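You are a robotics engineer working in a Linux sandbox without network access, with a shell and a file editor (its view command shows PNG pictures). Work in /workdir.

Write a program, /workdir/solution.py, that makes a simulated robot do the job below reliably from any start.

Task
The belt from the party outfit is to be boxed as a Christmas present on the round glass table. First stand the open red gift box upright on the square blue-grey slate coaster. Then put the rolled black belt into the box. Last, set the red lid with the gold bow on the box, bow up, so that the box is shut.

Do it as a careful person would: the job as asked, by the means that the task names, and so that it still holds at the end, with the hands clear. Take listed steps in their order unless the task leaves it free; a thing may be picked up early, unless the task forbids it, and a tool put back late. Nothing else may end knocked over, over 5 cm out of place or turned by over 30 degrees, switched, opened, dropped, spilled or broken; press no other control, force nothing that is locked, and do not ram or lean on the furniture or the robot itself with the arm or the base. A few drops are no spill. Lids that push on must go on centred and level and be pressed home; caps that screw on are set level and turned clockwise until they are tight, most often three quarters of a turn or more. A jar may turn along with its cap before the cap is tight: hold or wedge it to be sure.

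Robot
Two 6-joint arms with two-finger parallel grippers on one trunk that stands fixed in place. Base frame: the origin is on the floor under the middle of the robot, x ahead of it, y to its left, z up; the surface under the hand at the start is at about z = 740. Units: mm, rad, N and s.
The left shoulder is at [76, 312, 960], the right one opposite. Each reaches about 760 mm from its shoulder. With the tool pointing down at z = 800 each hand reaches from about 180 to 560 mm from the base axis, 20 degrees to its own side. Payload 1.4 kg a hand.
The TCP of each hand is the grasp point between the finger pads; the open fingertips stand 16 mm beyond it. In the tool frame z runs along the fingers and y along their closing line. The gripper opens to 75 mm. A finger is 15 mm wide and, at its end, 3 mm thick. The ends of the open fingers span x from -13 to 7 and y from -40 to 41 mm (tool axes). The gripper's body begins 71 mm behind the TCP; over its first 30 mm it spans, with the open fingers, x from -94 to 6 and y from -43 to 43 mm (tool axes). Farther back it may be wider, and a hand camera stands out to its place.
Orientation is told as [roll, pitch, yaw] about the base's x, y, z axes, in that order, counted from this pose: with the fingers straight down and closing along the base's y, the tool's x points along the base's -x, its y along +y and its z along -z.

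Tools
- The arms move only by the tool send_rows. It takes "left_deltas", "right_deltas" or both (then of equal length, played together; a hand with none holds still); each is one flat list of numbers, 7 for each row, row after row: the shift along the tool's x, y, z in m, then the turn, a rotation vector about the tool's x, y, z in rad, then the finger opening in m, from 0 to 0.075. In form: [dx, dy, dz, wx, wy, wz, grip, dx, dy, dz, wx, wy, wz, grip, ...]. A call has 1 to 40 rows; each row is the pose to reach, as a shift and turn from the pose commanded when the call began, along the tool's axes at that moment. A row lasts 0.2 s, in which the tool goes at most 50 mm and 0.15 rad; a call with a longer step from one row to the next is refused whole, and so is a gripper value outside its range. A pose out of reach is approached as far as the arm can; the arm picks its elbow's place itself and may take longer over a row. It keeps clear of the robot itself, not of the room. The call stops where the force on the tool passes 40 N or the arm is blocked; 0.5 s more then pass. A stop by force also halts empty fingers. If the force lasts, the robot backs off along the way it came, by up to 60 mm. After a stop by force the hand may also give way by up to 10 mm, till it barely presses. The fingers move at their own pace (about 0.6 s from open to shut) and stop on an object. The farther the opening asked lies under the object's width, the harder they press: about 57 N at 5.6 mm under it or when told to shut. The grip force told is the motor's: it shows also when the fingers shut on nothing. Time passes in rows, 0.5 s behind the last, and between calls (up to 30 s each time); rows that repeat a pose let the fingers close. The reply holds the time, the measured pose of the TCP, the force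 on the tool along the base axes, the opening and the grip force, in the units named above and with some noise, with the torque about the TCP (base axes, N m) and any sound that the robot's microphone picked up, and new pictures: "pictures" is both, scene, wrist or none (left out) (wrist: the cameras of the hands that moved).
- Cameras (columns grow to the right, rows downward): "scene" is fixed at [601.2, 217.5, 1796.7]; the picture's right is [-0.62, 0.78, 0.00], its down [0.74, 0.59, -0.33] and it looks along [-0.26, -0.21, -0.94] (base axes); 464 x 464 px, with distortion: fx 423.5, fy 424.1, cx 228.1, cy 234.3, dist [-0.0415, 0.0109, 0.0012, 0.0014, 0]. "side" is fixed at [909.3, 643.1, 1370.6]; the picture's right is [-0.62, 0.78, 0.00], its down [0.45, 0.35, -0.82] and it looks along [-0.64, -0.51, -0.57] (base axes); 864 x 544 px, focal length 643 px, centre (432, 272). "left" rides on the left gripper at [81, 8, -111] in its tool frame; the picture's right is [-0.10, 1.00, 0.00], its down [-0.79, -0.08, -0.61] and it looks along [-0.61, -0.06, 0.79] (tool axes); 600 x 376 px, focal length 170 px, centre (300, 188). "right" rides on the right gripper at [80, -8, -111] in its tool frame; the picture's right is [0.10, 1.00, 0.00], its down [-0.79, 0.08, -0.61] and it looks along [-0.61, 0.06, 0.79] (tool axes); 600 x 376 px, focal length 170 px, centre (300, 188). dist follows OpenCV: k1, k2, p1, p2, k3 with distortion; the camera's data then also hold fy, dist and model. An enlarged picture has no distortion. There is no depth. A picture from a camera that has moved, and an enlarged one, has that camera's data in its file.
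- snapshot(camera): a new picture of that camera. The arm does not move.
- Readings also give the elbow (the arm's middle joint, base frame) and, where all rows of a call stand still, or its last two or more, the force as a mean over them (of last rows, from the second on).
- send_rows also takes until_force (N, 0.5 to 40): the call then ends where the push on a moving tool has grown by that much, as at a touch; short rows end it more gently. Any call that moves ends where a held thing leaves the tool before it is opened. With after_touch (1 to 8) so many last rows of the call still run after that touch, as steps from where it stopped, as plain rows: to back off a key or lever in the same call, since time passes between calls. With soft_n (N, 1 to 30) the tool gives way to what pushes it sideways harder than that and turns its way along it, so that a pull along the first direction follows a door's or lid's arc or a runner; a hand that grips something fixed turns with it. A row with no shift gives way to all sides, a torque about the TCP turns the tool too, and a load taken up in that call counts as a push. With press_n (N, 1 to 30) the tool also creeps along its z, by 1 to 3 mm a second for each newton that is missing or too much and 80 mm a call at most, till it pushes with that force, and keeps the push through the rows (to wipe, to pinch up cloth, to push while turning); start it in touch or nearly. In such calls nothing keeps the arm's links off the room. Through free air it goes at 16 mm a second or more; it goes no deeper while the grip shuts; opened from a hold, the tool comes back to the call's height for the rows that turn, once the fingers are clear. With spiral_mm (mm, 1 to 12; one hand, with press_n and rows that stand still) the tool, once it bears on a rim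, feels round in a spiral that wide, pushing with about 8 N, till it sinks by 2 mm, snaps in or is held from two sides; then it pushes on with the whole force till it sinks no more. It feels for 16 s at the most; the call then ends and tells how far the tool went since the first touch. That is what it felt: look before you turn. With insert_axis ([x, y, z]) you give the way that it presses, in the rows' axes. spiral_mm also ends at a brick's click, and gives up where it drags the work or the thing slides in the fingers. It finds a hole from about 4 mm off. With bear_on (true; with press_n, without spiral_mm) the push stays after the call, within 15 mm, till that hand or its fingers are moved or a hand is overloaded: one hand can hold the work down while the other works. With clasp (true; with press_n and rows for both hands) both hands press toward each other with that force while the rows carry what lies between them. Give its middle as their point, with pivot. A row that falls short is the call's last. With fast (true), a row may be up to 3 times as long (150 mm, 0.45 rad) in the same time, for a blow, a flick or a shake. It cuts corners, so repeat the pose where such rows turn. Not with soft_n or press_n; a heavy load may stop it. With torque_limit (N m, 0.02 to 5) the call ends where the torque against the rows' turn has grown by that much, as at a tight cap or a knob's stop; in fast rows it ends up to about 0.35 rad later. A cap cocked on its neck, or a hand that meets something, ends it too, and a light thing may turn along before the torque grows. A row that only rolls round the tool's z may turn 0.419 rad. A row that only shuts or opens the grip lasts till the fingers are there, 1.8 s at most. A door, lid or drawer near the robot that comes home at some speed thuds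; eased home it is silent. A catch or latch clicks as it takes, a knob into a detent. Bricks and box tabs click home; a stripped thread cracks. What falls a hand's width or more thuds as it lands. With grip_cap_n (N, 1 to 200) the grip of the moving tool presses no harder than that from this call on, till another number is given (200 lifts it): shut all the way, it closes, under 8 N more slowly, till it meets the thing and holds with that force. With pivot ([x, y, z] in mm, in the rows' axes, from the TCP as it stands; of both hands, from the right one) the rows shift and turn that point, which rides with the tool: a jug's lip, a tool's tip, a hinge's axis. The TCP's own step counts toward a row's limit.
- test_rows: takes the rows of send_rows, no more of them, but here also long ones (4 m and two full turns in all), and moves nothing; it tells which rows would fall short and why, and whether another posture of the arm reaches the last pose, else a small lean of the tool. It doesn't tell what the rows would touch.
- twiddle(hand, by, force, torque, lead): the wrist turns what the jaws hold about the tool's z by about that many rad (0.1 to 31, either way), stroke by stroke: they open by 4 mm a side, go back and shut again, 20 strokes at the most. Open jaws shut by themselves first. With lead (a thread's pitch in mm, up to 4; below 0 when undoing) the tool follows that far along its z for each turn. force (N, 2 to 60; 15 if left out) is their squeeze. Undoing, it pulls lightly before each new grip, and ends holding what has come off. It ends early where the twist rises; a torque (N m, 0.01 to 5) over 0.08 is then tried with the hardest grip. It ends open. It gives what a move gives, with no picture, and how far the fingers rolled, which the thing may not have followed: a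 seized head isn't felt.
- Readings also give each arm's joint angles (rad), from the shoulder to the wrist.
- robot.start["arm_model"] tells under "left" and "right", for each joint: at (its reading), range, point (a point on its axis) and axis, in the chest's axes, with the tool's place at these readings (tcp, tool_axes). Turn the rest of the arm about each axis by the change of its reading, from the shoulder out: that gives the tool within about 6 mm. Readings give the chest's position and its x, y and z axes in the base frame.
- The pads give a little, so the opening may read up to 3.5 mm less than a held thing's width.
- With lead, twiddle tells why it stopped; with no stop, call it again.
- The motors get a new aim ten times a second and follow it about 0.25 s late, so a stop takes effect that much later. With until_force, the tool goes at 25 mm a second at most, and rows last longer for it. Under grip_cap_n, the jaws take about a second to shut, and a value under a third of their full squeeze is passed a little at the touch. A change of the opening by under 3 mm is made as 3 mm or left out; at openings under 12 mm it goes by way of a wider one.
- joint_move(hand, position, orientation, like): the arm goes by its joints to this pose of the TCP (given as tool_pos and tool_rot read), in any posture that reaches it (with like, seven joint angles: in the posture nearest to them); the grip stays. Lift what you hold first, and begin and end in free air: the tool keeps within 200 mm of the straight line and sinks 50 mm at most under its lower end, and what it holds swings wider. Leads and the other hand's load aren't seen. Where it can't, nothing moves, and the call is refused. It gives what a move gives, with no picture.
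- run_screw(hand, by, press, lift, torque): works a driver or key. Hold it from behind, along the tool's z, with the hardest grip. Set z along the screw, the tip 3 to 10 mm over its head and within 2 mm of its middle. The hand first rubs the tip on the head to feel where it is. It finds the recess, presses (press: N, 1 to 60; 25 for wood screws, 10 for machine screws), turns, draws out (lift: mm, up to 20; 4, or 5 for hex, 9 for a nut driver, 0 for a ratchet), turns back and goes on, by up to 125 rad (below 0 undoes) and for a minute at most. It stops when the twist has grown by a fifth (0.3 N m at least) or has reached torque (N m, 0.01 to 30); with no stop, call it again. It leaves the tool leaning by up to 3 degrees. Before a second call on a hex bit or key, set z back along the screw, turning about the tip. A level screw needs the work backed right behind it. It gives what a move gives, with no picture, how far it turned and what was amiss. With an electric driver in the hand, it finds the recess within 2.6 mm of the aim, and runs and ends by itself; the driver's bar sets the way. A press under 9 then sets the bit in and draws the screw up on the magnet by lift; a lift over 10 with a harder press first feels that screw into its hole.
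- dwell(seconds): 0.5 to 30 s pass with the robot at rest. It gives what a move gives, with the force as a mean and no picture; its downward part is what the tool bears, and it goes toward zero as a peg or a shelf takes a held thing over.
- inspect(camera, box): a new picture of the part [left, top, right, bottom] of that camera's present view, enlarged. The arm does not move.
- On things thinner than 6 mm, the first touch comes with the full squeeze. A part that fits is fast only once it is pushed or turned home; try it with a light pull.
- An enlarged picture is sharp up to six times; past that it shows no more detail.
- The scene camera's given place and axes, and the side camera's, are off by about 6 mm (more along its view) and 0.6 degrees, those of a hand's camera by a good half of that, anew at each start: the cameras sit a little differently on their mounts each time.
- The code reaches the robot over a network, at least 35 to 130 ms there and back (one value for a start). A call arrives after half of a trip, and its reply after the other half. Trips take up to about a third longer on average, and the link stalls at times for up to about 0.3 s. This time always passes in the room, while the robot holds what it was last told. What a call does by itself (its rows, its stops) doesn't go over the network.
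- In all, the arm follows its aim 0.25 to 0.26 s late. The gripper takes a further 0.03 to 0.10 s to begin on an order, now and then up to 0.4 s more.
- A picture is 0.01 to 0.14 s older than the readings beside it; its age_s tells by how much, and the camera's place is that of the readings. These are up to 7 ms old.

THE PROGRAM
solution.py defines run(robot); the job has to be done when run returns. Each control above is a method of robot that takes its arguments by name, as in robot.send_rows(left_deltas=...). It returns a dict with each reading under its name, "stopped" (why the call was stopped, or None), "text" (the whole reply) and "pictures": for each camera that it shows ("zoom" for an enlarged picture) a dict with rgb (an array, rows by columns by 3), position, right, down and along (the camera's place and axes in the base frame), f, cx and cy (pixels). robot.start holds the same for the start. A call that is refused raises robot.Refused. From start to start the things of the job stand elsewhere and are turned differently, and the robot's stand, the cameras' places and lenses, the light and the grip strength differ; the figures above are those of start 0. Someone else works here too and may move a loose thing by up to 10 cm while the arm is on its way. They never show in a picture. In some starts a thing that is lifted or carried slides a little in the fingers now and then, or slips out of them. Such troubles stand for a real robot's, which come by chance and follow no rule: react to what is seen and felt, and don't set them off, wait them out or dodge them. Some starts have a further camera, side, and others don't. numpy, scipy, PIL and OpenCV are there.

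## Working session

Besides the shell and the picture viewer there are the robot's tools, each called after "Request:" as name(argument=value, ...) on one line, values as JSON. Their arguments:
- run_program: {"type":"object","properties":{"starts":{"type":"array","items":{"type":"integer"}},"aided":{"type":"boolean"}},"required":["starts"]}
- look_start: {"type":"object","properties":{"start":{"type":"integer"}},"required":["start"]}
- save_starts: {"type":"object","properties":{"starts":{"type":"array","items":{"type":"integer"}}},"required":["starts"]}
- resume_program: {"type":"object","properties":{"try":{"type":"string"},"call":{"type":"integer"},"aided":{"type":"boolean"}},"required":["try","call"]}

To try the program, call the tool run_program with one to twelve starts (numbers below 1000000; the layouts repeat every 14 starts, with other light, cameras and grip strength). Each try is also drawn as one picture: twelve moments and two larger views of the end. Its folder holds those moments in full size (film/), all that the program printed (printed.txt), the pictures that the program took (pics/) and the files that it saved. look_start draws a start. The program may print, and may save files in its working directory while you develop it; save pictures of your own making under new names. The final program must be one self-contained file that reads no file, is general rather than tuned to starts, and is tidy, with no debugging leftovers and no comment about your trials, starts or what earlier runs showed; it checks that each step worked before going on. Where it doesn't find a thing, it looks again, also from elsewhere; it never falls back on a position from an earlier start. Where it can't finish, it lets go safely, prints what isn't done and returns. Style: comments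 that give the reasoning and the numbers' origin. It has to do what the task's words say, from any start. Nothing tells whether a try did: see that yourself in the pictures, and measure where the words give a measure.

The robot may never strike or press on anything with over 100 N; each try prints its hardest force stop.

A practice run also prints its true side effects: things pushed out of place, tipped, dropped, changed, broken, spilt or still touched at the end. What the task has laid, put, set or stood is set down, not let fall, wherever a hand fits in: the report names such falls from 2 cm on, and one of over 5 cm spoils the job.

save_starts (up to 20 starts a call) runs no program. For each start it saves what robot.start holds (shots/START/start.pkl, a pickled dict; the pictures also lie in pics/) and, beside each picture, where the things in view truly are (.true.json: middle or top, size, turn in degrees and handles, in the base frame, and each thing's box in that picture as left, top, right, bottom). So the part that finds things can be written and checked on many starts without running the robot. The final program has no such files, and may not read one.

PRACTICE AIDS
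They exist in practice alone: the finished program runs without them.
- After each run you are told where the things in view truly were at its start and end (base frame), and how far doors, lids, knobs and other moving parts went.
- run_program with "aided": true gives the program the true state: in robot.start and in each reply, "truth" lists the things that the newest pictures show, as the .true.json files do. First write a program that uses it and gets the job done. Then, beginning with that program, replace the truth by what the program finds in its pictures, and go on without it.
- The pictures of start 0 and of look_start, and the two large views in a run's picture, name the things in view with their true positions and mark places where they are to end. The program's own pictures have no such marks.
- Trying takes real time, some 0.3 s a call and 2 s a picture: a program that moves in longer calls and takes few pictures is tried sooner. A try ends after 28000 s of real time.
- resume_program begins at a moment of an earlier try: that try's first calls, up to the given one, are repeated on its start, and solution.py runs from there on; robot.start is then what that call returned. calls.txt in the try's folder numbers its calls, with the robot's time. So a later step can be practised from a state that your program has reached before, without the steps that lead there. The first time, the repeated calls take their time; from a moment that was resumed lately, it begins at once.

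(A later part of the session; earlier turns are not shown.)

```bash
cd /workdir && cat src/a_geom.py src/b_arm.py src/c_hand.py src/d_view.py
```

```text
"""Boxes a belt as a present: the box onto the coaster, the belt into the box, the lid on top.

The arms are soft and their readings several millimetres and degrees off, so all fine work is
steered by eye. Models of the four things are fitted to the edges in the pictures: the fixed
camera tells where the things are, and a hand's own camera where that hand is against them.

The job runs as a loop. With the hands out of the way the table is looked over, and the first
step that isn't done is tried. If something goes wrong, the load is put back and the loop goes
round again; so each step is checked, and what has been moved or has slipped is found anew.
"""
import heapq
from collections import namedtuple
from contextlib import suppress
from itertools import chain, islice, product, repeat, takewhile

import cv2
import numpy as np
from scipy import ndimage
from scipy.spatial.transform import Rotation

DEG = np.pi / 180
UP = np.array([0.0, 0.0, 1.0])
DOWNWARD = np.diag([-1.0, 1.0, -1.0])   # tool axes at orientation [0, 0, 0]


class Setback(Exception):
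    """A step did not work out; the text says what was seen or felt."""


# ---------------------------------------------------------------- poses (4 x 4, mm)

def pose(p=(0, 0, 0), R=None):
    T = np.eye(4)
    T[:3, 3] = p
    if R is not None:
        T[:3, :3] = R
    return T


def turn(vector):
    return cv2.Rodrigues(np.asarray(vector, float))[0]


def turn_vector(R):
    return Rotation.from_matrix(R[:3, :3]).as_rotvec()


def about_z(angle):
    c, s = np.cos(angle), np.sin(angle)
    return np.array([[c, -s, 0], [s, c, 0], [0, 0, 1.0]])


def about_y(angle):
    c, s = np.cos(angle), np.sin(angle)
    return np.array([[c, 0, s], [0, 1.0, 0], [-s, 0, c]])


def about_x(angle):
    c, s = np.cos(angle), np.sin(angle)
    return np.array([[1.0, 0, 0], [0, c, -s], [0, s, c]])


def inv(T):
    return pose(-T[:3, :3].T @ T[:3, 3], T[:3, :3].T)


def apply(T, points):
    return np.asarray(points, float) @ T[:3, :3].T + T[:3, 3]


def shifted(T, shift):
    return T + np.einsum("...i,ij,k->...jk", np.asarray(shift, float), np.eye(3, 4), np.eye(4)[3])


def raised(T, dz):
    return shifted(T, np.multiply.outer(dz, UP))


def between(A, B, s):
    R = A[:3, :3] @ turn(s * turn_vector(A[:3, :3].T @ B[:3, :3]))
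    return pose((1 - s) * A[:3, 3] + s * B[:3, 3], R)


def gap(A, B):
    """Distance (mm) and angle (rad) between two poses."""
    cosine = (np.sum(A[:3, :3] * B[:3, :3]) - 1) / 2
    return np.linalg.norm(A[:3, 3] - B[:3, 3]), np.arccos(np.clip(cosine, -1, 1))


def offset(T, square):
    """How far a pose lies from the middle of a square thing, along the latter's sides."""
    return np.abs(apply(inv(square), T[:3, 3])[:2]).max()


def yaw_of(T):
    return np.arctan2(T[1, 0] - T[0, 1], T[0, 0] + T[1, 1])


def tilt_of(T):
    return np.arccos(np.clip(T[2, 2], -1, 1))


def wrap(angle, period=2 * np.pi):
    return (angle + period / 2) % period - period / 2


def unit(v):
    return v / (np.linalg.norm(v, axis=-1, keepdims=True) + 1e-12)


def tool_axes(heading, pitch=0.0, lean=0.0):
    """Fingers down, swung by `pitch` toward `heading` and by `lean` to the left of it."""
    return about_z(heading) @ about_x(lean) @ about_y(-pitch) @ DOWNWARD

# ---------------------------------------------------------------- the arms

# Link lengths of robot.start["arm_model"]. Joint angles are counted here alike for both
# arms: base turn, three pitches, wrist swing, roll.
SHOULDER_OUT, UPPER_ARM, WRIST_DROP = 20.0, 264.0, 74.0
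FOREARM, FOREARM_RISE = np.hypot(245.0, 60.0), np.arctan2(60.0, 245.0)
WRIST_IN_TOOL = np.array([-44.0, 0.0, -166.3])      # where the last two axes cross
MOTOR_OUT = 65.0                                    # from the scene camera's pictures


class Chain:
    """Forward and inverse kinematics of one arm."""

    def __init__(self, name, start):
        model = start["arm_model"][name]
        self.base = np.array(start["chest position"]) + [*model["point"][0][:2], 0.0]
        mirror = -1.0 if name == "left" else 1.0
        sign = np.array([mirror, 1, 1, 1, -mirror, -mirror])
        zero = np.array([0, 0, np.pi / 2, np.pi / 2, np.pi / 2, 0])
        ends = np.delete(np.array(model["range"]), 2, axis=0)       # the third joint is fixed
        self.low, self.high = np.sort((ends.T - zero) * sign, axis=0)

    def joints(self, q):
        """Places of shoulder, elbow, wrist pitch axis, wrist crossing and swing motor."""
        out = np.array([np.cos(q[0]), np.sin(q[0]), 0.0])
        fore, hand = FOREARM_RISE - q[1] - q[2], q[1] + q[2] + q[3]
        shoulder = self.base + SHOULDER_OUT * out
        elbow = shoulder + UPPER_ARM * (np.sin(q[1]) * out + np.cos(q[1]) * UP)
        wrist = elbow + FOREARM * (np.cos(fore) * out + np.sin(fore) * UP)
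        crossing = wrist - WRIST_DROP * (np.sin(hand) * out + np.cos(hand) * UP)
        return np.array([shoulder, elbow, wrist, crossing, crossing + MOTOR_OUT * (np.cos(hand) * out - np.sin(hand) * UP)])

    def forward(self, q):
        R = about_z(q[0]) @ about_y(q[1] + q[2] + q[3]) @ about_x(q[4]) @ about_z(q[5]) @ DOWNWARD
        return pose(self.joints(q)[3] - R @ WRIST_IN_TOOL, R)

    def inverse(self, T, bias=0.0):
        """Joint angles (elbow up, less `bias`) for one pose or many, and their margin: how far
        the nearest joint is from its end, in rad."""
        x, y, z = np.moveaxis(T[..., :3, :3] @ WRIST_IN_TOOL + T[..., :3, 3] - self.base, -1, 0)
        base_turn, radius = np.arctan2(y, x), np.hypot(x, y)
        M = T[..., :3, :3] @ DOWNWARD
        c, s = np.cos(base_turn)[..., None], np.sin(base_turn)[..., None]
        ahead, left = c * M[..., 0, :] + s * M[..., 1, :], c * M[..., 1, :] - s * M[..., 0, :]
        hand, swing = np.arctan2(ahead[..., 2], M[..., 2, 2]), -np.arcsin(np.clip(left[..., 2], -1, 1))
        out, up = radius - SHOULDER_OUT + WRIST_DROP * np.sin(hand), z + WRIST_DROP * np.cos(hand)
        cosine = (out ** 2 + up ** 2 - UPPER_ARM ** 2 - FOREARM ** 2) / (2 * UPPER_ARM * FOREARM)
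        bend = np.arccos(np.clip(cosine, -1, 1))
        shoulder = np.arctan2(out, up) - np.arctan2(FOREARM * np.sin(bend), UPPER_ARM + FOREARM * np.cos(bend))
        elbow = bend - np.pi / 2 + FOREARM_RISE
        roll = np.arctan2(left[..., 0], left[..., 1])
        q = np.stack([base_turn, shoulder, elbow, hand - shoulder - elbow, swing, roll], -1) - bias
        # Two more things count as ends: a nearly straight elbow, where the hand can't be
        # steered in and out, and a wrist that comes within 150 mm of the arm's own foot.
        stretch = np.where(cosine < 1, bend - 0.3, 0.7 - cosine)
        return q, np.min([(q - self.low).min(-1), (self.high - q).min(-1), stretch, (radius - 150) / 150], axis=0)

# How far each joint (rad) stays behind its command on account of friction; measured by
# driving the joints slowly to and fro. At the fingertips this adds up to about 8 mm.
JOINT_LAG = np.array([2.3, 11.5, 6.5, 3.5, 4.2, 3.7]) / 1000
# How the true pose differs from the read one: mostly by the wrist's joints (rad) being off,
# for the rest by a plain shift (mm). This split carries over best from posture to posture.
JOINT_ERROR, SHIFT_ERROR = np.array([0.01, 0.01, 0.015, 0.04, 0.04, 0.04]), 5.0


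class Hand:
    """One arm with its gripper. Three poses of the TCP are kept: `aim` as commanded, `read`
    as the motors tell, and T, the true one as the cameras last showed it to differ from that."""

    def __init__(self, robot, name):
        self.robot, self.name = robot, name
        self.side = 1.0 if name == "left" else -1.0
        self.chain = Chain(name, robot.start)
        self.shift, self.bias = np.zeros(3), np.zeros(6)
        self.note(robot.start)
        self.aim, self.opening = self.read.copy(), 75.0
        self.astray = False                     # after a stop, `aim` is only a guess
        self.load, self.hold = None, None       # the held thing and its pose in the tool frame

    def note(self, reply):
        get = lambda key: np.array(reply[f"{self.name}_{key}"], float)
        self.read = pose(get("tool_pos"), Rotation.from_euler("xyz", get("tool_rot")).as_matrix() @ DOWNWARD)
        self.force, self.width, self.angles = get("ft_force"), float(get("grip_width")), get("joint angles")

    def as_true(self, read):
        return shifted(self.chain.forward(self.chain.inverse(read)[0] + self.bias), self.shift)

    @property
    def T(self):
        return self.as_true(self.read)

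    @T.setter
    def T(self, true):
        def change(T):
            return np.r_[T[:3, 3] - self.read[:3, 3], turn_vector(T @ inv(self.read))]

        q = self.chain.inverse(self.read)[0]
        causes = np.column_stack([SHIFT_ERROR * np.eye(6, 3)] + [change(self.chain.forward(q + d)) for d in np.diag(JOINT_ERROR)])
        self.shift = SHIFT_ERROR * (np.linalg.pinv(causes) @ change(true))[:3]
        self.bias = self.chain.inverse(shifted(true, -self.shift))[0] - q

    def solve(self, T):
        """The joint readings at which the tool is truly at T, and their margin."""
        return self.chain.inverse(shifted(T, -self.shift), self.bias)

    def margin(self, T):
        return self.solve(T)[1]

    def holds(self):
        return self.load is not None and self.width > 0.4 * HELD[self.load.kind]

    def play(self, aims, **options):
        """Commands the poses, a row each."""
        for first in range(0, len(aims), 40):
            part, back = aims[first:first + 40], inv(self.aim)
            rows = [[*(back @ T)[:3, 3] / 1000, *turn_vector(back @ T), self.opening / 1000] for T in part]
            reply = self.robot.send_rows(**{f"{self.name}_deltas": np.ravel(rows).tolist()}, **options)
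            self.note(reply)
            if self.load:
                self.load.T = self.T @ self.hold
            if reply["stopped"] or "out of reach" in reply["text"]:
                # The robot has put its aim on the path, as far along as the tool got.
                path = [self.aim] + part
                steps = [between(a, b, s) for a, b in zip(path, path[1:]) for s in np.linspace(0, 1, 21)]
                self.aim, self.astray = min(steps, key=lambda T: np.dot(gap(T, self.read), [1, 100])), True
                raise Setback(f"the {self.name} arm was stopped ({reply['stopped'] or 'out of reach'})")
            self.aim = part[-1]

    def anchor(self):
        """Makes the aim known again, by commanding the present pose outright."""
        if self.astray:
            self.aim, self.astray = self.read, False
            angles = Rotation.from_matrix(self.aim[:3, :3] @ DOWNWARD).as_euler("xyz")
            self.note(self.robot.joint_move(hand=self.name, position=self.aim[:3, 3].tolist(),
                                            orientation=angles.tolist(), like=self.angles.tolist()))

    def follow(self, aims, step):
        """Runs along the commanded poses at up to `step` mm a row, easing in and out."""
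        path = [self.aim] + list(aims)
        # A turn of 1 rad counts as 350 mm, which keeps the rows' turns within their limit.
        way = np.cumsum([0] + [max(1e-6, *np.multiply(gap(a, b), [1, 350])) for a, b in zip(path, path[1:])])
        s = np.linspace(0, 1, 2 + int(1.5 * way[-1] / step))[1:]
        at = np.interp(way[-1] * (s - 0.5 * np.sin(2 * np.pi * s) / (2 * np.pi)), way, np.arange(len(path)))
        pieces = np.minimum(at.astype(int), len(path) - 2)
        self.play([between(path[k], path[k + 1], x - k) for k, x in zip(pieces, at)])

    def go(self, *targets, step=10.0):
        """Moves through true poses in straight lines. Each joint's command leads it by its
        friction lag, so the tool keeps to the lines within about 2 mm."""
        q = self.chain.inverse(self.read)[0]
        lead = self.chain.inverse(self.aim)[0] - q
        aims, last = [], self.T
        for target in targets:
            count = 1 + int(max(np.multiply(gap(last, target), [1, 350])) / 15)
            for s in np.arange(1, count + 1) / count:
                q_next, margin = self.solve(between(last, target, s))
                if margin < -0.15:
                    raise Setback(f"the {self.name} arm does not reach that far")
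                # A joint that turns back first has to cross its dead band; one that hardly
                # has to move is left as it is.
                way, need = np.sign(q_next - q), np.clip(np.abs(q_next - q) / 0.001 - 0.3, 0, 1)
                lead += need * (way * np.clip(way * lead, 0.7 * JOINT_LAG, 2 * JOINT_LAG) - lead)
                q = q_next
                aims.append(self.chain.forward(q + lead))
            last = target
        self.follow(aims, step)

    def settle(self, target, within=1.5, step=10.0):
        """Goes to a pose and corrects until the readings agree with it."""
        for _ in range(4):
            self.go(target, step=step)
            if np.dot(gap(self.T, target), [1, 70]) < within:
                break

    def grip(self, opening, **options):
        self.opening = opening
        self.play([self.aim], **options)

# ---------------------------------------------------------------- pictures

class View:
    """A picture with its camera, whose pose is T."""

    def __init__(self, picture):
        self.rgb = np.asarray(picture["rgb"], np.float32)
        self.height, self.wide = self.rgb.shape[:2]
        axes = np.column_stack([picture[k] for k in ("right", "down", "along")])
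        self.T = pose(picture["position"], Rotation.from_matrix(axes).as_matrix())
        self.f = np.array([picture["f"], picture.get("fy", picture["f"])], float)
        self.centre = np.array([picture["cx"], picture["cy"]], float)
        self.dist = picture.get("dist")
        self.blind = np.zeros((self.height, self.wide), np.uint8)

    def pixels(self, local):
        xy = local[..., :2] / np.maximum(local[..., 2:], 1.0)
        if self.dist is not None:
            k1, k2, p1, p2, k3 = self.dist
            x, y = xy[..., 0], xy[..., 1]
            r2 = np.minimum(x * x + y * y, 2.0)
            radial = 1 + r2 * (k1 + r2 * (k2 + r2 * k3))
            xy = np.stack([x * radial + 2 * p1 * x * y + p2 * (r2 + 2 * x * x),
                           y * radial + 2 * p2 * x * y + p1 * (r2 + 2 * y * y)], -1)
        return xy * self.f + self.centre

    def project(self, points):
        return self.pixels(apply(inv(self.T), points))

    def depth(self, points):
        return (np.asarray(points) - self.T[:3, 3]) @ self.T[:3, 2]

    def inside(self, uv, border=2):
        return ((uv[..., 0] > border) & (uv[..., 0] < self.wide - border)
                & (uv[..., 1] > border) & (uv[..., 1] < self.height - border))

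    def blot(self, points, radius):
        """Marks as blind what lies behind the hull of some balls: a part of the robot."""
        depth = self.depth(points)
        if depth.min() > 20:
            ring = np.exp(2j * np.pi * np.arange(8) / 8).view(float).reshape(8, 1, 2)
            uv = self.project(points) + ring * (radius * self.f[0] / depth)[:, None]
            cv2.fillConvexPoly(self.blind, cv2.convexHull(np.int32(np.clip(uv, -1e4, 1e4).reshape(-1, 2))), 1)

    def shows(self, points):
        uv = self.project(points)
        pixel = np.int32(np.clip(uv, 0, [self.wide - 1, self.height - 1]))
        return self.inside(uv) & (self.depth(points) > 25) & (self.blind[pixel[..., 1], pixel[..., 0]] == 0)

    def sample(self, uv, image=None):
        """Picture values at uv (rows x columns x 2); pixel centres lie at half numbers."""
        uv = (uv - 0.5).astype(np.float32)
        return cv2.remap(self.rgb if image is None else image, uv[..., 0], uv[..., 1],
                         cv2.INTER_LINEAR, borderMode=cv2.BORDER_REPLICATE)


def redness(rgb):
    """About 0.6 on the red card; under 0.25 on wood, gold, white and grey."""
    return (rgb[..., 0] - rgb[..., 1]) / (rgb[..., 0] + rgb[..., 1] + 20)
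```

```bash
cd /workdir && cat src/g_shape.py src/h_plan.py
```

```text
# ---------------------------------------------------------------- shapes, for keeping clear

# A finger from the side (tool x, z), measured in the hand cameras' pictures.
FINGER = [(7, 16), (-3, 16), (-46, -30), (-84, -48), (-94, -52), (-94, -70), (7, -70)]


def along(corners, spacing, closed=True):
    """Points on the lines that join the corners."""
    corners = np.array(corners, float)
    ends = zip(corners, np.roll(corners, -1, axis=0)) if closed else zip(corners, corners[1:])
    return np.concatenate([np.linspace(a, b, 2 + int(np.linalg.norm(b - a) / spacing))[:-1] for a, b in ends] + [corners[-1:]])


def block_points(low, high, spacing):
    """Points on the twelve edges of a block."""
    (x0, y0, z0), (x1, y1, z1) = low, high
    ring = [(x0, y0), (x1, y0), (x1, y1), (x0, y1)]
    return np.concatenate([along([(*c, z) for c in ring], spacing) for z in (z0, z1)]
                          + [along([(*c, z0), (*c, z1)], spacing, False) for c in ring])


def gripper_parts(side, opening):
    """Two fingers, body, wrist, camera stick and camera, each as (points, radius)."""
    x, z = along(FINGER, 8).T
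    thickness = np.interp(z, [-46, -7, 16], [22, 6.5, 3]) * np.interp(x, [-45, -10], [0.6, 1.0])
    fingers = [(np.concatenate([np.c_[x, k * (opening / 2 + t), z] for t in (0 * z, thickness)]), 0.0) for k in (-1, 1)]
    return fingers + [(block_points((-94, -43, -101), (6, 43, -70), 9), 0.0),
                      (along([(-44, 0, -115), (-44, 0, -190)], 20, False), 36.0),
                      (along([(-15, 0, -117), (84, 8 * side, -114)], 10, False), 10.0),
                      (np.array([[84, 8 * side, -114]]), 17.0)]


def hull_points(kind):
    """Points on the outside of a thing, its underside included."""
    if kind == "belt":
        angle = np.arange(0, 360, 12) * DEG
        ring = (BELT_END + 1.5 - angle[::-1] * BELT_PITCH / (2 * np.pi))[:, None] * np.c_[np.cos(angle), np.sin(angle), 0 * angle]
        top = np.concatenate([ring, np.linspace(*(BUCKLE * [1.03, 1, 0]), 5)])
        return np.concatenate([top, top + BELT_HEIGHT * UP])
    half, height = extent(kind)
    x, y = np.meshgrid(*[np.linspace(-half, half, 7)] * 2)
    return np.concatenate([block_points((-half, -half, 0), (half, half, height), 16), np.c_[x.ravel(), y.ravel(), 0 * x.ravel()]])


def hand_balls(side, opening, kind=None, hold=None):
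    """The gripper, and what it holds, as points in the tool frame and their radii."""
    parts = gripper_parts(side, opening) + ([(apply(hold, hull_points(kind)), 0.0)] if kind else [])
    return np.concatenate([p for p, _ in parts]), np.concatenate([np.full(len(p), r) for p, r in parts])


def beyond(*overs):
    """Signed distance from a shape, given how far a point lies beyond each of its bounds."""
    overs = np.array(overs)
    return np.linalg.norm(np.maximum(overs, 0), axis=0) + np.minimum(overs.max(0), 0)


def distance(thing, points):
    """Signed distance of points from a thing."""
    p = apply(inv(thing.T), points)
    x, y, z = np.abs(p[..., 0]), np.abs(p[..., 1]), p[..., 2]
    if thing.kind == "table":
        return z
    if thing.kind == "beam":
        return beyond(x - 172, y - 410, z - 975)
    half, height = extent(thing.kind)
    if thing.kind == "belt":
        turns = beyond(np.hypot(x, y) - BELT_END - 1, BELT_HOLE - np.hypot(x, y), z - height)
        u, v, _ = np.abs(np.moveaxis((p - BUCKLE.mean(0)) @ about_z(BUCKLE_TURN), -1, 0))
        return np.minimum(turns, beyond(u - 20.5, v - 2.5, z - height - 3))
    square = beyond(x - half, y - half)
    if thing.kind == "box":
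        return np.minimum(beyond(square, -square - BOX_WALL, z - height), beyond(square, z - BOX_FLOOR))
    if thing.kind == "lid":
        u, v, _ = np.abs(np.moveaxis(p @ about_z(BOW_TURN), -1, 0))
        return np.minimum(beyond(square, z - height), beyond(u - BOW_HALF_LENGTH, v - BOW_HALF_WIDTH, z - BOW_TOP))
    return beyond(square, z - height)


def clearance(T, balls, obstacles):
    """The least distance of the balls, placed at one pose or many, from the obstacles."""
    points = balls[0] @ np.swapaxes(T[..., :3, :3], -1, -2) + T[..., None, :3, 3]
    return np.min([(distance(thing, points) - balls[1]).min(-1) for thing in obstacles], axis=0)


# The beam stands for the space round the robot's body that test_rows shows the arms to shun.
FIXTURES = [Thing("table", pose([0, 0, TABLE])), Thing("beam", pose())]

# ---------------------------------------------------------------- choosing grips and ways

# Finger openings (mm): on the way to a thing, with it held, and to let go of it.
OPEN = {"box": 44.0, "belt": 52.0, "lid": 75.0}
HELD = {"box": 3.0, "belt": 35.0, "lid": 18.0}
LOOSE = {"box": 30.0, "belt": 44.0, "lid": 50.0}
# How far the hand rises from a seat: clear of the box's rim, its inside, or the bow.
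RISE = {"box": 45.0, "belt": 108.0, "lid": 45.0}
HOVER = 55.0        # this far over a grip, the fingertips are 20 to 35 mm over the thing
FINGERTIP = np.array([2.0, 0.0, 16.0])
# How deep the fingertips go into the belt, and how far from its middle the shut fingers then are.
BELT_DEPTH, BELT_PINCH = 14.5, 26.3
PITCHES = np.arange(15, 61, 5) * DEG
MIDDLE = pose([440, 0, TABLE])      # where both hands reach best

# `take` is the tool in the thing's frame before the fingers shut, `hold` after; `seat` is
# where the thing is to go.
Move = namedtuple("Move", "cost hand take hold seat")


def grips(kind):
    """All ways to hold a thing, as (take, hold, cost). Pitching the fingers forward lengthens
    the reach, but brings the hand's camera down toward the table."""
    for pitch in PITCHES:
        awkward = ((pitch - 25 * DEG) / (45 * DEG)) ** 2
        for back in (pose(), pose(R=about_z(np.pi))):
            if kind == "box":
                # One finger inside, one outside a wall, 12 mm down. Away from the wall's
                # middle the box hangs on the pads' friction, so that is second choice.
                for wall in range(4):
                    middle = pose(R=about_z(wall * np.pi / 2)) @ pose([0, BOX_HALF - BOX_WALL / 2, BOX_HEIGHT - 12])
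                    for early in (0, 12, 24):
                        T = middle @ back @ pose([-early, 0, 0], tool_axes(0, pitch))
                        yield T, T, awkward + early / 40
            elif kind == "belt":
                # The coil is wider than the fingers open, so one goes into its middle and one
                # outside, beside the buckle: only there the box has room for the outer finger.
                # The tapered finger would wedge 19 mm down; pitched farther, it slips out.
                if pitch < 31 * DEG:
                    ahead = 1.5 + BELT_DEPTH * np.tan(pitch - 21.5 * DEG)
                    tool = pose(R=about_z(np.pi / 2)) @ back @ pose([ahead, 0, 0], tool_axes(0, pitch)) @ pose(-FINGERTIP)
                    for angle in np.array([-65, -55, -45, 25, 35, 45, 55, 65]) * DEG:
                        take, hold = (pose(R=about_z(angle)) @ pose([radius, 0, BELT_HEIGHT - BELT_DEPTH]) @ tool
                                      for radius in (OPEN["belt"] / 2 + 1.5, BELT_PINCH))
                        yield take, hold, 25 * awkward
            else:
                # Across the bow, the fingertips 3 mm over the lid. Taken askew, the lid turns
                # on the glass until the bow lies along the pads.
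                height = LID_HEIGHT + 3 + 16 * np.cos(pitch) + 7 * np.sin(pitch)
                for early in (0, 10, 20):
                    spot = pose(R=about_z(BOW_TURN)) @ back @ pose([-early, 0, height])
                    tool = pose([-8 * np.sin(pitch), 0, 0], tool_axes(0, pitch))
                    for skew in np.arange(-40, 41, 10) * DEG:
                        yield spot @ pose(R=about_z(skew)) @ tool, spot @ tool, awkward + early / 40 + (skew / 0.6) ** 2


def strain(margin):
    """Cost of a joint margin. The hand's own error eats up to 0.2 rad of it."""
    return np.where(margin > 0.02, (0.15 / (np.abs(margin) + 0.05)) ** 2, np.inf)


def crowding(room):
    """Cost of a clearance; under 4 mm the shapes, which are points 8 mm apart, may cross."""
    return np.where(room > 4, (9 / np.maximum(room, 1)) ** 2, np.inf)


def takes(hand, thing, others):
    """The grips that this hand can get on the thing where it stands."""
    take, hold, cost = map(np.array, zip(*grips(thing.kind)))
    at = thing.T @ take
    cost = cost + strain(np.minimum(hand.margin(at), hand.margin(raised(at, HOVER))))
    balls = hand_balls(hand.side, OPEN[thing.kind])
    for k in np.flatnonzero(np.isfinite(cost)):
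        # The thing itself is tried 6 mm lower, as the fingertips are meant to come close to the lid.
        cost[k] += crowding(min(clearance(at[k], balls, others + FIXTURES), clearance(raised(at[k], 6), balls, [thing])))
    return [grip for grip in zip(take, hold, cost) if np.isfinite(grip[2])]


def moves(hand, kind, grips_had, seats, others, leeway=0.0):
    """The pairings of a grip (take, hold, cost) with a seat (pose, cost), cheapest first.
    The hand may come closer to things than usual by `leeway`."""
    if not grips_had or not seats:
        return
    take, hold, cost = map(np.array, zip(*grips_had))
    seat, seat_cost = map(np.array, zip(*seats))
    at = seat[None] @ hold[:, None]
    cost = cost[:, None] + seat_cost + strain(np.minimum(hand.margin(at), hand.margin(raised(at, RISE[kind]))))
    # Clearance at the seat is slow to work out, so it is added only once a pairing comes up.
    queue = [(cost[g, s], False, g, s) for g, s in np.argwhere(np.isfinite(cost))]
    heapq.heapify(queue)
    balls = hand_balls(hand.side, LOOSE[kind])
    while queue and np.isfinite(queue[0][0]):
        total, complete, g, s = heapq.heappop(queue)
        if complete:
            yield Move(total, hand, take[g], hold[g], seat[s])
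        else:
            heapq.heappush(queue, (total + crowding(clearance(at[g, s], balls, others + FIXTURES) + leeway), True, g, s))


def route(hand, start, end, balls, obstacles):
    """Poses from start to end, as low as the obstacles allow, or None. The wrist goes round
    the arm's foot, where it stays within reach, and a level load stays level."""
    def polar(T):
        x, y, z = apply(T, WRIST_IN_TOOL) - hand.chain.base
        heading = yaw_of(T[:3, :3] @ DOWNWARD)
        return np.array([np.hypot(x, y), np.arctan2(y, x), z, wrap(heading - np.arctan2(y, x))]), pose(R=about_z(-heading)) @ T

    (a, A), (b, B) = polar(start), polar(end)
    steps = np.linspace(0, 1, 3 + int(max(gap(start, end)[0], 200 * abs(a[3] - b[3])) / 15))
    spacing, lifts = max(gap(start, end)[0], 60) / len(steps), np.arange(0, 200, 10.0)
    least = min(0.02, hand.margin(start), hand.margin(end)) - 0.02
    ways = []
    for bulge in (0, -50, 50, -100):
        path = []
        for s in steps:
            radius, azimuth, height, heading = a + s * (b - a) + [bulge * np.sin(np.pi * s), 0, 0, 0]
            R = about_z(azimuth + heading) @ between(A, B, s)[:3, :3]
            path.append(pose(hand.chain.base + about_z(azimuth) @ [radius, 0, height] - R @ WRIST_IN_TOOL, R))
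        room = np.array([clearance(raised(T, lifts), (balls[0][::2], balls[1][::2]), obstacles) for T in path])
        for wanted in (24, 16, 8):
            need = np.where(room < wanted, lifts + 10, 0).max(1)
            need = np.max(need - 1.2 * spacing * np.abs(np.subtract.outer(*[np.arange(len(steps))] * 2)), axis=1)
            lifted = raised(np.array(path), need)
            if need.max() <= lifts[-1] and hand.margin(lifted).min() > least:
                ways.append((need.max() + 0.4 * abs(bulge) + 8 * (24 - wanted), list(lifted) + [end]))
                break
        if ways and ways[-1][0] <= 20:
            break
    return min(ways, key=lambda way: way[0])[1] if ways else None


def room_for(kind, T, others):
    """Cost of the distance between a thing at T and the others."""
    points = hull_points(kind)
    return crowding(clearance(T, (points, 0), others + FIXTURES[1:]) / 2)


def spot_cost(kind, T, others, stood):
    """Cost of leaving a thing at T. The glass hardly shows, but being round it surely reaches
    across the places where things have `stood`, and a little beyond."""
    outside = max(-cv2.pointPolygonTest(cv2.convexHull(np.float32(stood)), T[:2, 3].tolist(), True), 0)
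    return gap(T, MIDDLE)[0] / 200 + (outside / 20) ** 2 + room_for(kind, T, others) if outside < 40 else np.inf


def best_pull(thing, hands, others, stood):
    """The shift that brings a thing which can't be taken to where it best can: (cost, shift)."""
    def cost(pull):
        there = Thing(thing.kind, shifted(thing.T, pull))
        grip = min((grip[2] for hand in hands for grip in takes(hand, there, others)), default=50)
        return grip + room_for(thing.kind, shifted(thing.T, pull / 2), others) + spot_cost(thing.kind, there.T, others, stood)

    pulls = [about_z(angle) @ [80, 0, 0] for angle in np.arange(0, 360, 30) * DEG]
    return min(zip(map(cost, pulls), pulls), key=lambda pair: pair[0])


def touches(hand, thing, pull, others):
    """Tool poses in the thing's frame, with their cost, from which the fingertips can pull it
    along: standing in the belt's middle, or pressing on the lid's top with about 5 N."""
    spots = {"belt": [(0, 0, BELT_HEIGHT - 9)], "lid": product((-45, 45), (-45, 45), [LID_HEIGHT - 4]), "box": []}[thing.kind]
    balls = hand_balls(hand.side, 0.0)
    for spot, pitch, veer in product(spots, PITCHES, np.arange(-60, 61, 30) * DEG):
        x, y, _ = apply(thing.T, spot) - hand.chain.base
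        T = pose(apply(thing.T, spot), tool_axes(np.arctan2(y, x) + veer, pitch)) @ pose(-FINGERTIP)
        ends = np.array([T, shifted(T, pull)])
        cost = strain(min(hand.margin(ends).min(), hand.margin(raised(ends, HOVER)).min()))
        if np.isfinite(cost):
            room = min(clearance(ends, balls, others + FIXTURES).min(), clearance(raised(T, 18), balls, [thing]))
            yield inv(thing.T) @ T, cost + crowding(room)


def seats_on_coaster(things, hands):
    """The box may stand turned any way. The right arm has to reach into it and over it later,
    which from afar it can only do along a wall."""
    coaster = things["coaster"]
    x, y, _ = coaster.place - hands["right"].chain.base
    far = np.clip((np.hypot(x, y) - 400) / 150, 0.2, 1.5)
    others = [things[kind] for kind in ("belt", "lid") if kind in things]
    for yaw in np.arange(0, 360, 7.5) * DEG:
        T = pose([*coaster.place[:2], TABLE + COASTER_HEIGHT], about_z(np.arctan2(y, x) + yaw))
        yield T, far * np.sin(2 * yaw) ** 2 + room_for("box", T, others)


def seats_in_box(box):
    """With its buckle the belt is as long as the box is wide inside, so the buckle must point
    into a corner, and the coil lie a little off the middle toward the opposite one."""
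    top = hull_points("belt")
    top = top[top[:, 2] > 0]
    for corner in range(4):
        for turned in np.array([-6, 0, 6]) * DEG:
            for x in (-11, -8, -5):
                for y in (-11, -8, -5):
                    T = box.T @ pose(R=about_z(corner * np.pi / 2)) @ pose([x, y, BOX_FLOOR], about_z(43 * DEG + turned))
                    yield T, crowding(clearance(T, (top, 0), [box]))


def seats_aside(thing, others, stood):
    """Free spots on the middle of the table, where both hands reach."""
    for x, y, yaw in product(range(370, 571, 50), range(-200, 201, 50), np.arange(0, 360, 30) * DEG):
        T = pose([x, y, TABLE], about_z(yaw))
        # The box has to find room on the coaster afterwards.
        if all(offset(T, other.T) > 150 for other in others if other.kind == "coaster"):
            yield T, spot_cost(thing.kind, T, others, stood)


def seats_on_box(box):
    for side in range(4):
        yield box.T @ pose([0, 0, BOX_HEIGHT - LID_DEPTH], about_z(side * np.pi / 2)), 0.0


def lid_home(lid, box):
    """On the rim the lid would lie 26 mm higher or, with one side in, 13 mm and 11 degrees aslant."""
    T = inv(box.T) @ lid.T
    return T[2, 3] < BOX_HEIGHT - LID_DEPTH + 7 and tilt_of(T) < 6 * DEG


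def lid_way(seat, corner):
    """The lid's poses on its way onto the box. It has 1 mm of play, less than the arm can be
    steered to, so it is hooked over one corner aslant, drawn against that corner, which
    centres the light box, and only then levelled."""
    out = seat[:3, :3] @ about_z(np.pi / 4 + corner * np.pi / 2)[:, 0]
    hook = seat[:3, 3] + np.sqrt(2) * BOX_HALF * out
    # (tilt in degrees, height of the low corner over the rim, and how far out it is)
    for tilt, height, outward in ((9, 12, 8), (9, -10, 8), (9, -10, -5), (0, -10, -7), (0, -18, -7), (0, -LID_DEPTH - 3, -2)):
        tilted = pose(hook, turn(tilt * DEG * np.cross(UP, out))) @ pose(-hook) @ seat
        yield shifted(tilted, (LID_DEPTH + height) * UP + outward * out)
```

```bash
cd /workdir && cat src/i_room.py src/f_find.py
```

```text
# ---------------------------------------------------------------- looking

# What a fit may change (shifts in mm, then turns in rad), from the errors the manual gives.
CAMERA_ERROR = np.array([7, 7, 10, 0.012, 0.012, 0.012])
HAND_ERROR = np.array([15, 15, 15, 0.08, 0.08, 0.08])
MOUNT_ERROR = np.array([4, 3, 4, 0.006, 0.006, 0.006])
NUDGE = np.array([3, 3, 0.3, 0.002, 0.002, 0.03])
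SLIDE = np.array([4, 4, 4, 0.06, 0.06, 0.08])
ROUGH = np.array([30, 30, 10, 0.015, 0.015, 0.3])
# The share of a thing's edge points that must be found to believe in it.
BELIEF = 0.6


class Room:
    """What is known of the things, and the ways to find out more. All places are those that
    the scene camera gives; the hands are placed against the things by their own cameras."""

    def __init__(self, robot):
        self.robot, self.things, self.stood = robot, {}, []
        self.hands = {name: Hand(robot, name) for name in ("left", "right")}
        self.lenses = {name: View(picture) for name, picture in robot.start["pictures"].items()}
        for name, hand in self.hands.items():
            hand.mount = inv(hand.read) @ self.lenses[name].T

    def others(self, *left_out):
        return [thing for thing in self.things.values() if thing not in left_out]

    def picture(self, camera, *subjects):
        """A new picture, enlarged on the subjects if there are any, with the robot blotted out."""
        lens = self.lenses[camera]
        if camera in self.hands:
            lens.T = self.hands[camera].T @ self.hands[camera].mount
        if subjects:
            points = np.concatenate([apply(thing.T, 1.2 * hull_points(thing.kind) - 3 * UP) for thing in subjects])
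            uv = np.clip(lens.project(points), 0, [lens.wide, lens.height])
            low, high = np.floor(uv.min(0)), np.ceil(uv.max(0))
            if (high - low).min() < 12:
                return self.picture(camera)
            view = View(self.robot.inspect(camera=camera, box=[int(x) for x in (*low, *high)])["pictures"]["zoom"])
        else:
            view = View(self.robot.snapshot(camera=camera)["pictures"][camera])
        view.T, view.camera = lens.T, camera
        for hand in self.hands.values():
            parts = gripper_parts(hand.side, hand.width)
            if hand.name == camera:
                for points, _ in parts[:2]:
                    view.blot(apply(hand.T, points), 3.0)
                continue
            for points, radius in parts:
                view.blot(apply(hand.T, points), radius + 8.0)
            joints = hand.chain.joints(hand.chain.inverse(hand.read)[0] + hand.bias) + hand.shift
            for k in range(4):
                view.blot(joints[k:k + 2], 45.0)
        return view

    def check_mount(self, hand):
        """A hand's camera sits some millimetres off its given place; the fingers show by how much."""
        hand.grip(60.0)
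        lens = self.lenses[hand.name]
        lens.T = hand.mount
        u, v = lens.project(np.array([7.0, 0.0, 16.0]))
        box = [int(u - 100), int(v - 30), int(u + 100), int(v + 95)]
        view = View(self.robot.inspect(camera=hand.name, box=box)["pictures"]["zoom"])
        view.T = hand.mount
        fingers = [Thing("finger", pose([0, side * hand.width / 2, 0], np.diag([1, side, 1]))) for side in (-1, 1)]
        fit([view], fingers, [([view], MOUNT_ERROR)], (8, 6, 4, 3, 2, 1, 1))
        if min(finger.seen(view) for finger in fingers) > 0.5:
            hand.mount = view.T

    def examine(self, kind, T, camera="scene"):
        """Takes a close look for a thing near T. Gives it, with the picture, if it is there."""
        T = pose(T[:3, 3], about_z(yaw_of(T)))
        view = self.picture(camera, Thing(kind, T))
        if kind == "belt":
            score, T = centre_belt(view, T, 22)
            guesses = [T, aim_buckle(view, T)] if score > 0.2 else []
        else:
            guesses = [T, T @ pose(R=about_z(np.pi / 2))][:2 if kind == "lid" else 1]
        tried, others = [Thing(kind, guess) for guess in guesses], [t for t in self.others() if t.kind != kind]
        for thing in tried:
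            fit([view], [thing] + others, [([thing], FREE if aloft(thing) else ROUGH)], (12, 8, 5, 3, 1.5, 1))
        thing = max(tried, key=lambda t: t.seen(view), default=None)
        return (thing, view) if thing and thing.seen(view) > BELIEF else None

    def search(self, kind, camera):
        """Examines the place where the thing was, then the likeliest ones on the whole table."""
        def places():
            if kind in self.things:
                yield self.things[kind].T
            if kind == "lid" and "box" in self.things:
                yield raised(self.things["box"].T, BOX_HEIGHT - LID_DEPTH / 2)
            yield from (T for _, T in candidates(self.picture(camera), kind, 6))

        return next(filter(None, (self.examine(kind, T, camera) for T in places())), None)

    def floor_under(self, thing):
        box, coaster = self.things.get("box"), self.things.get("coaster")
        if thing.kind == "lid" and aloft(thing):
            return box.place[2] + BOX_HEIGHT - LID_DEPTH
        if thing.kind == "belt" and box and offset(thing.T, box.T) < 40:
            return box.place[2] + BOX_FLOOR
        if thing.kind != "coaster" and coaster and offset(thing.T, coaster.T) < COASTER_HALF:
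            return TABLE + COASTER_HEIGHT
        return TABLE

    def level(self, thing, view):
        """Sets a thing flat on what it stands on, keeping it on its edges in the picture."""
        ray = apply(thing.T, UP * extent(thing.kind)[1]) - view.T[:3, 3]
        thing.T = pose(thing.place + ray * (self.floor_under(thing) - thing.place[2]) / ray[2], about_z(yaw_of(thing.T)))
        fit([view], [thing] + self.others(thing), [([thing], STANDING)], (3, 1.5, 1))

    def find(self, kind):
        """Searches with one camera after the other. Gives the picture that shows the thing."""
        found = next(filter(None, (self.search(kind, camera) for camera in self.lookouts())), None)
        if not found:
            raise Setback(f"the {kind} is not to be seen")
        thing, view = found
        self.things[kind] = thing
        if not aloft(thing):
            self.level(thing, view)
            self.stood.append(thing.place[:2])
        return view

    def gone(self, thing):
        """Whether the scene camera sees enough of the thing's place to tell that it is empty."""
        view, probe = self.picture("scene", thing), Thing(thing.kind, thing.T)
        fit([view], [probe] + self.others(thing), [([probe], NUDGE)], (3, 1.5, 1))
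        return probe.due[view] > 25 and probe.seen(view) < BELIEF / 2

    def survey(self):
        """Finds all four things for the first time. Their known sizes, and that they stand on
        one level top, also correct the scene camera's pose."""
        views = [self.find(kind) for kind in ("lid", "box", "belt", "coaster")]
        views, things = [view for view in views if view.camera == "scene"], self.others()
        fit(views, things, [([self.lenses["scene"]] + views, CAMERA_ERROR)] + [([t], STANDING) for t in things], (2, 1.5, 1))

    def sight(self, hand, target, widest=5 * DEG):
        """Places the hand against the target and its neighbours by the hand's own camera.
        A lid that lies on the box may do so anyhow, and is placed as well."""
        things = [t for t in self.others() if t.kind != "belt" or t in (target, hand.load)]
        squares = [t for t in things if t.kind != "belt"]
        tcp, before = Thing("hand", hand.T), [(member, member.T) for member in things + [hand]]
        perched = [([t], FREE) for t in squares if t.kind == "lid" and aloft(t)]
        nudged = [] if aloft(target) else [([target], NUDGE)]
        wide = self.picture(hand.name)
        riders = [tcp, wide] + ([hand.load] if hand.load else [])
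        swing, shift = [0, 0, 0, widest, widest, widest], [14, 14, 14, 0, 0, 0]
        orders = [[swing]] if target.kind == "belt" else [[swing], [swing, shift, swing], [shift, swing], []]
        fit_best([wide], squares, [(riders, HAND_ERROR)] + perched, (12, 8, 5, 3, 2),
                 lambda: target.kind == "belt" or target.seen(wide) + 0.1,
                 riders, (jog([wide], squares, riders, wide.T, order) for order in orders))
        hand.T = tcp.T
        close = self.picture(hand.name, target)
        starts = map(inv, belt_shifts(close, target, 24, 12)) if target.kind == "belt" else [pose()]
        fit_best([wide, close], things, [(riders + [close], HAND_ERROR)] + perched + nudged, (5, 4, 2.5, 1.5, 1),
                 lambda: target.seen(close), riders + [close], starts)
        far, turned = gap(tcp.T, hand.read)
        if target.seen(close) < (0.65 if target.kind == "belt" else 0.5) or far > 45 or turned > 10 * DEG:
            for member, T in before:
                member.T = T
            raise Setback(f"the {target.kind} is not where it was")
        hand.T = tcp.T

    def track(self, hand, thing, view, slide=0.0):
        """Follows a thing in a hand camera's picture: its small moves, else a slide straight
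        down, else any slide along the pads. Tells whether it is seen."""
        before = thing.T
        things = [thing] + [t for t in self.others(thing) if t.kind == "box" != thing.kind]
        searches = [(hand.T, []), (pose(), [[0, 0, slide, 0, 0, 0]]), (hand.T, [[slide, 0, slide, 0, 0.25, 0]])]
        starts = (jog([view], things, [thing], *search) for search in searches[:3 if slide else 1])
        if thing.kind == "belt":
            starts = belt_shifts(view, thing, 9, 9 + slide / 4)
        # Of two poses that fit about as well, the one nearer to the last is the likelier.
        fit_best([view], things, [([thing], SLIDE)], (12, 8, 5, 3, 2, 1.5, 1),
                 lambda: thing.seen(view) - np.dot(gap(before, thing.T), [0.005, 1.0]), [thing], starts)
        if thing.seen(view) > 0.7 * BELIEF and gap(before, thing.T)[0] < 20 + slide:
            return True
        thing.T = before
        return False

    def check_load(self, hand):
        """Measures how the held thing sits in the fingers; it may have slid."""
        load = hand.load
        if not hand.holds():
            raise Setback(f"the {load.kind} is not in the fingers")
        if not self.track(hand, load, self.picture(hand.name, load), 21.0):
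            raise Setback(f"the {load.kind} does not sit in the fingers as it should")
        hand.hold = inv(hand.T) @ load.T

    def watch_load(self, hand, *targets):
        """Places hand, load and target by the hand's camera and the scene camera together:
        each is poor along its own line of sight."""
        tcp, load = Thing("hand", hand.T), hand.load
        far, near = self.picture("scene", load, *targets), self.picture(hand.name, load, *targets)
        things = [t for t in self.others() if t.kind != "belt"]
        before, riders = [t.T for t in things], [tcp, near, load]
        shift, swing = [28, 28, 14, 0, 0, 0], [0, 0, 0, 0.1, 0.1, 0.1]

        def share():
            return min(thing.seen(far, near) for thing in (load, *targets))

        fit_best([far, near], things, [([tcp, near], HAND_ERROR / 2), ([load], FREE)] + [([t], NUDGE) for t in targets],
                 (8, 6, 4, 2.5, 1.5, 1), share, riders,
                 (jog([far, near], things, riders, hand.T, order) for order in ([], [shift], [shift, swing])))
        if share() < 0.85 * BELIEF:
            for t, T in zip(things, before):
                t.T = T
            raise Setback(f"the {' or the '.join(t.kind for t in (load, *targets))} is not where it should be")
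        hand.T, hand.hold = tcp.T, inv(tcp.T) @ load.T

# ---------------------------------------------------------------- finding things anew

class TopView:
    """A picture redrawn as seen from straight above, true to scale at one height of a frame."""

    def __init__(self, view, frame, height, x_range, y_range, cell):
        self.frame, self.cell = frame, cell
        self.x, self.y = np.meshgrid(np.arange(*x_range, cell), np.arange(*y_range, cell))
        points = apply(frame, np.stack([self.x, self.y, np.full_like(self.x, height)], -1))
        uv = view.project(points)
        self.shown = view.shows(points)
        shrink = cell * view.f[0] / np.median(np.abs(view.depth(points)))
        self.rgb = view.sample(uv, cv2.GaussianBlur(view.rgb, (0, 0), 0.4 * shrink) if shrink > 1.5 else None)

    def grid(self, reach, yaw):
        """Coordinates in the frame of a thing turned by `yaw`, for drawing a template."""
        ticks = np.arange(-int(reach / self.cell), int(reach / self.cell) + 1) * self.cell
        x, y = np.meshgrid(ticks, ticks)
        return np.cos(yaw) * x + np.sin(yaw) * y, np.cos(yaw) * y - np.sin(yaw) * x

    def mean(self, image, template):
        """The mean of `image` under the template at each place; what isn't shown counts as 0."""
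        shown = self.shown if image.ndim == 2 else self.shown[..., None]
        return cv2.filter2D((image * shown).astype(np.float32), -1, np.float32(template / np.sum(template)),
                            borderType=cv2.BORDER_CONSTANT)

    def best(self, yaws, scores, count, apart=40.0):
        """The best places as (score, pose)."""
        scores = np.array(scores)
        score, which, found = scores.max(0), scores.argmax(0), []
        for _ in range(count):
            at = np.unravel_index(np.argmax(score), score.shape)
            found.append((score[at], self.frame @ pose([self.x[at], self.y[at], 0], about_z(yaws[which[at]]))))
            score = np.where(np.hypot(self.x - self.x[at], self.y - self.y[at]) < apart, -np.inf, score)
        return found


def band(u, v, middle, width, half_length):
    """Template of a soft-edged strip along v at u = middle."""
    return np.clip(1.5 - np.abs(u - middle) / (width / 2), 0, 1) * (np.abs(v) < half_length)


def four_sides(u, v):
    return (u, v), (v, u), (-u, v), (-v, u)


def spot_box(top, count):
    """A square of red rim round a lining that isn't red."""
    red = redness(top.rgb)
    yaws, scores = np.arange(0, 90, 3) * DEG, []
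    for yaw in yaws:
        sides = [top.mean(red, band(a, b, BOX_HALF + 0.5, 4, 58)) - top.mean(red, band(a, b, BOX_HALF - 9, 6, 50))
                 for a, b in four_sides(*top.grid(100, yaw))]
        scores.append(np.sqrt(np.clip(sides, 0, 0.25)).mean(0))
    return top.best(yaws, scores, count)


def spot_lid(top, count):
    """Four red quarters, parted by the ribbon and, for a shorter way, by the bow."""
    red = np.clip((redness(top.rgb) - 0.2) / 0.15, 0, 1)
    yaws, scores = np.arange(0, 180, 6) * DEG, []
    for yaw in yaws:
        u, v = top.grid(110, yaw)
        far = np.maximum(np.abs(u), np.abs(v))
        ribbon = (np.abs(u) < RIBBON_HALF) & (far < LID_HALF)
        scores.append(top.mean(red, (far < LID_HALF) & ~ribbon) - 0.3 * top.mean(red, ribbon & (far > 45))
                      - 0.3 * top.mean(red, (far > LID_HALF) & (far < LID_HALF + 10)))
    return top.best(yaws, scores, count)


def spot_coaster(top, count):
    """A blue-grey square that stands out on all four sides."""
    colour = np.log(top.rgb + 10)
    blue = colour[..., 2] - colour[..., 0]
    yaws, scores = np.arange(0, 90, 5) * DEG, []
    for yaw in yaws:
        u, v = top.grid(80, yaw)
        steps = []
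        for a, b in four_sides(u, v):
            step = top.mean(colour, band(a, b, COASTER_HALF - 5, 5, 40)) - top.mean(colour, band(a, b, COASTER_HALF + 5, 5, 40))
            steps.append(np.clip(np.abs(step).max(-1), 0, 0.5) * (step[..., 2] - step[..., 0] > -0.05))
        face = np.maximum(np.abs(u), np.abs(v)) < COASTER_HALF - 5
        tint = top.mean(blue, face)
        uneven = np.sqrt(np.maximum(top.mean(colour[..., 2] ** 2, face) - top.mean(colour[..., 2], face) ** 2, 0))
        scores.append(np.sqrt(steps).mean(0) + np.clip(tint, -0.3, 0.2) - uneven)
    return top.best(yaws, scores, count)


def spot_belt(top, count):
    """A dark, colourless ring whose edges all run round one middle."""
    light = np.log(top.rgb.mean(-1) + 10)
    tint = np.abs(np.log((top.rgb[..., 0] + 10) / (top.rgb[..., 2] + 10)))
    u, v = top.grid(70, 0)
    r = np.hypot(u, v)
    ring, around = (r > 24) & (r < 41), (r > 50) & (r < 64)
    gx, gy = (cv2.Sobel(light, -1, *order) / 8 for order in ((1, 0), (0, 1)))
    strength = gx ** 2 + gy ** 2 + 0.03 ** 2
    turns, angle = np.float32((r > 19) & (r < 46)), 2 * np.arctan2(v, u)
    roundness = sum(cv2.filter2D(np.float32(part / strength * top.shown), -1, np.float32(turns * wave / turns.sum()))
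                    for part, wave in ((gx ** 2 - gy ** 2, np.cos(angle)), (2 * gx * gy, np.sin(angle))))
    darker = np.clip(top.mean(light, around) - top.mean(light, ring), -0.3, 0.3)
    return top.best([0.0], [roundness + 0.5 * darker - 0.3 * top.mean(tint, ring)], count)


def centre_belt(view, T, reach):
    """Shifts T by up to `reach` onto the spiral in a close picture: (score, pose)."""
    top = TopView(view, T, BELT_HEIGHT, (-reach - 50, reach + 50), (-reach - 50, reach + 50), 0.7)
    light = np.log(top.rgb.mean(-1) + 15)
    lines = cv2.GaussianBlur(light, (0, 0), 1.0) - cv2.GaussianBlur(light, (0, 0), 3.5)
    lines = np.float32(lines / np.sqrt(cv2.GaussianBlur(lines ** 2, (0, 0), 7.0) + 0.03 ** 2) * top.shown)
    # Turning a spiral only shifts the phase of its lines, so their strength gives the middle.
    u, v = top.grid(45, 0)
    turns = (np.hypot(u, v) > 23) & (np.hypot(u, v) < 41)
    phase = 2 * np.pi * np.hypot(u, v) / BELT_PITCH - np.arctan2(v, u)
    strength = np.hypot(*(cv2.filter2D(lines, -1, np.float32(wave(phase) * turns / turns.sum())) for wave in (np.cos, np.sin)))
    return top.best([0.0], [np.where(np.hypot(top.x, top.y) <= reach, strength, 0)], 1)[0]


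def aim_buckle(view, T):
    """Turns T onto the buckle, which is thin yellow metal: brighter than both its sides."""
    scale = view.f[0] / view.depth(T[:3, 3])
    metal = cv2.GaussianBlur(np.log(view.rgb[..., :2].mean(-1) + 15), (0, 0), 0.5 * scale)
    disc = cv2.getStructuringElement(cv2.MORPH_ELLIPSE, (int(5 * scale) * 2 + 1,) * 2)
    glint = cv2.morphologyEx(metal, cv2.MORPH_TOPHAT, disc)
    wires = np.concatenate([np.linspace(*(BUCKLE - drop * UP), 16)[2:] for drop in (0, 0, BUCKLE_HEIGHT)])
    turned = [T @ pose(R=about_z(yaw)) for yaw in np.arange(0, 360, 1.5) * DEG]
    points = np.array([apply(K, wires) for K in turned])
    shine = (np.minimum(view.sample(view.project(points), glint), 0.6) * view.shows(points)).mean(1)
    return turned[np.argmax(ndimage.gaussian_filter1d(shine, 1.0, mode="wrap"))]


SPOTTERS = {"box": spot_box, "lid": spot_lid, "coaster": spot_coaster, "belt": spot_belt}


def candidates(view, kind, count):
    """Likely places of a thing on the table, anywhere within reach of the arms."""
    top = TopView(view, pose([0, 0, TABLE]), extent(kind)[1], (130, 930), (-480, 500), 2.5)
    return SPOTTERS[kind](top, count)
```

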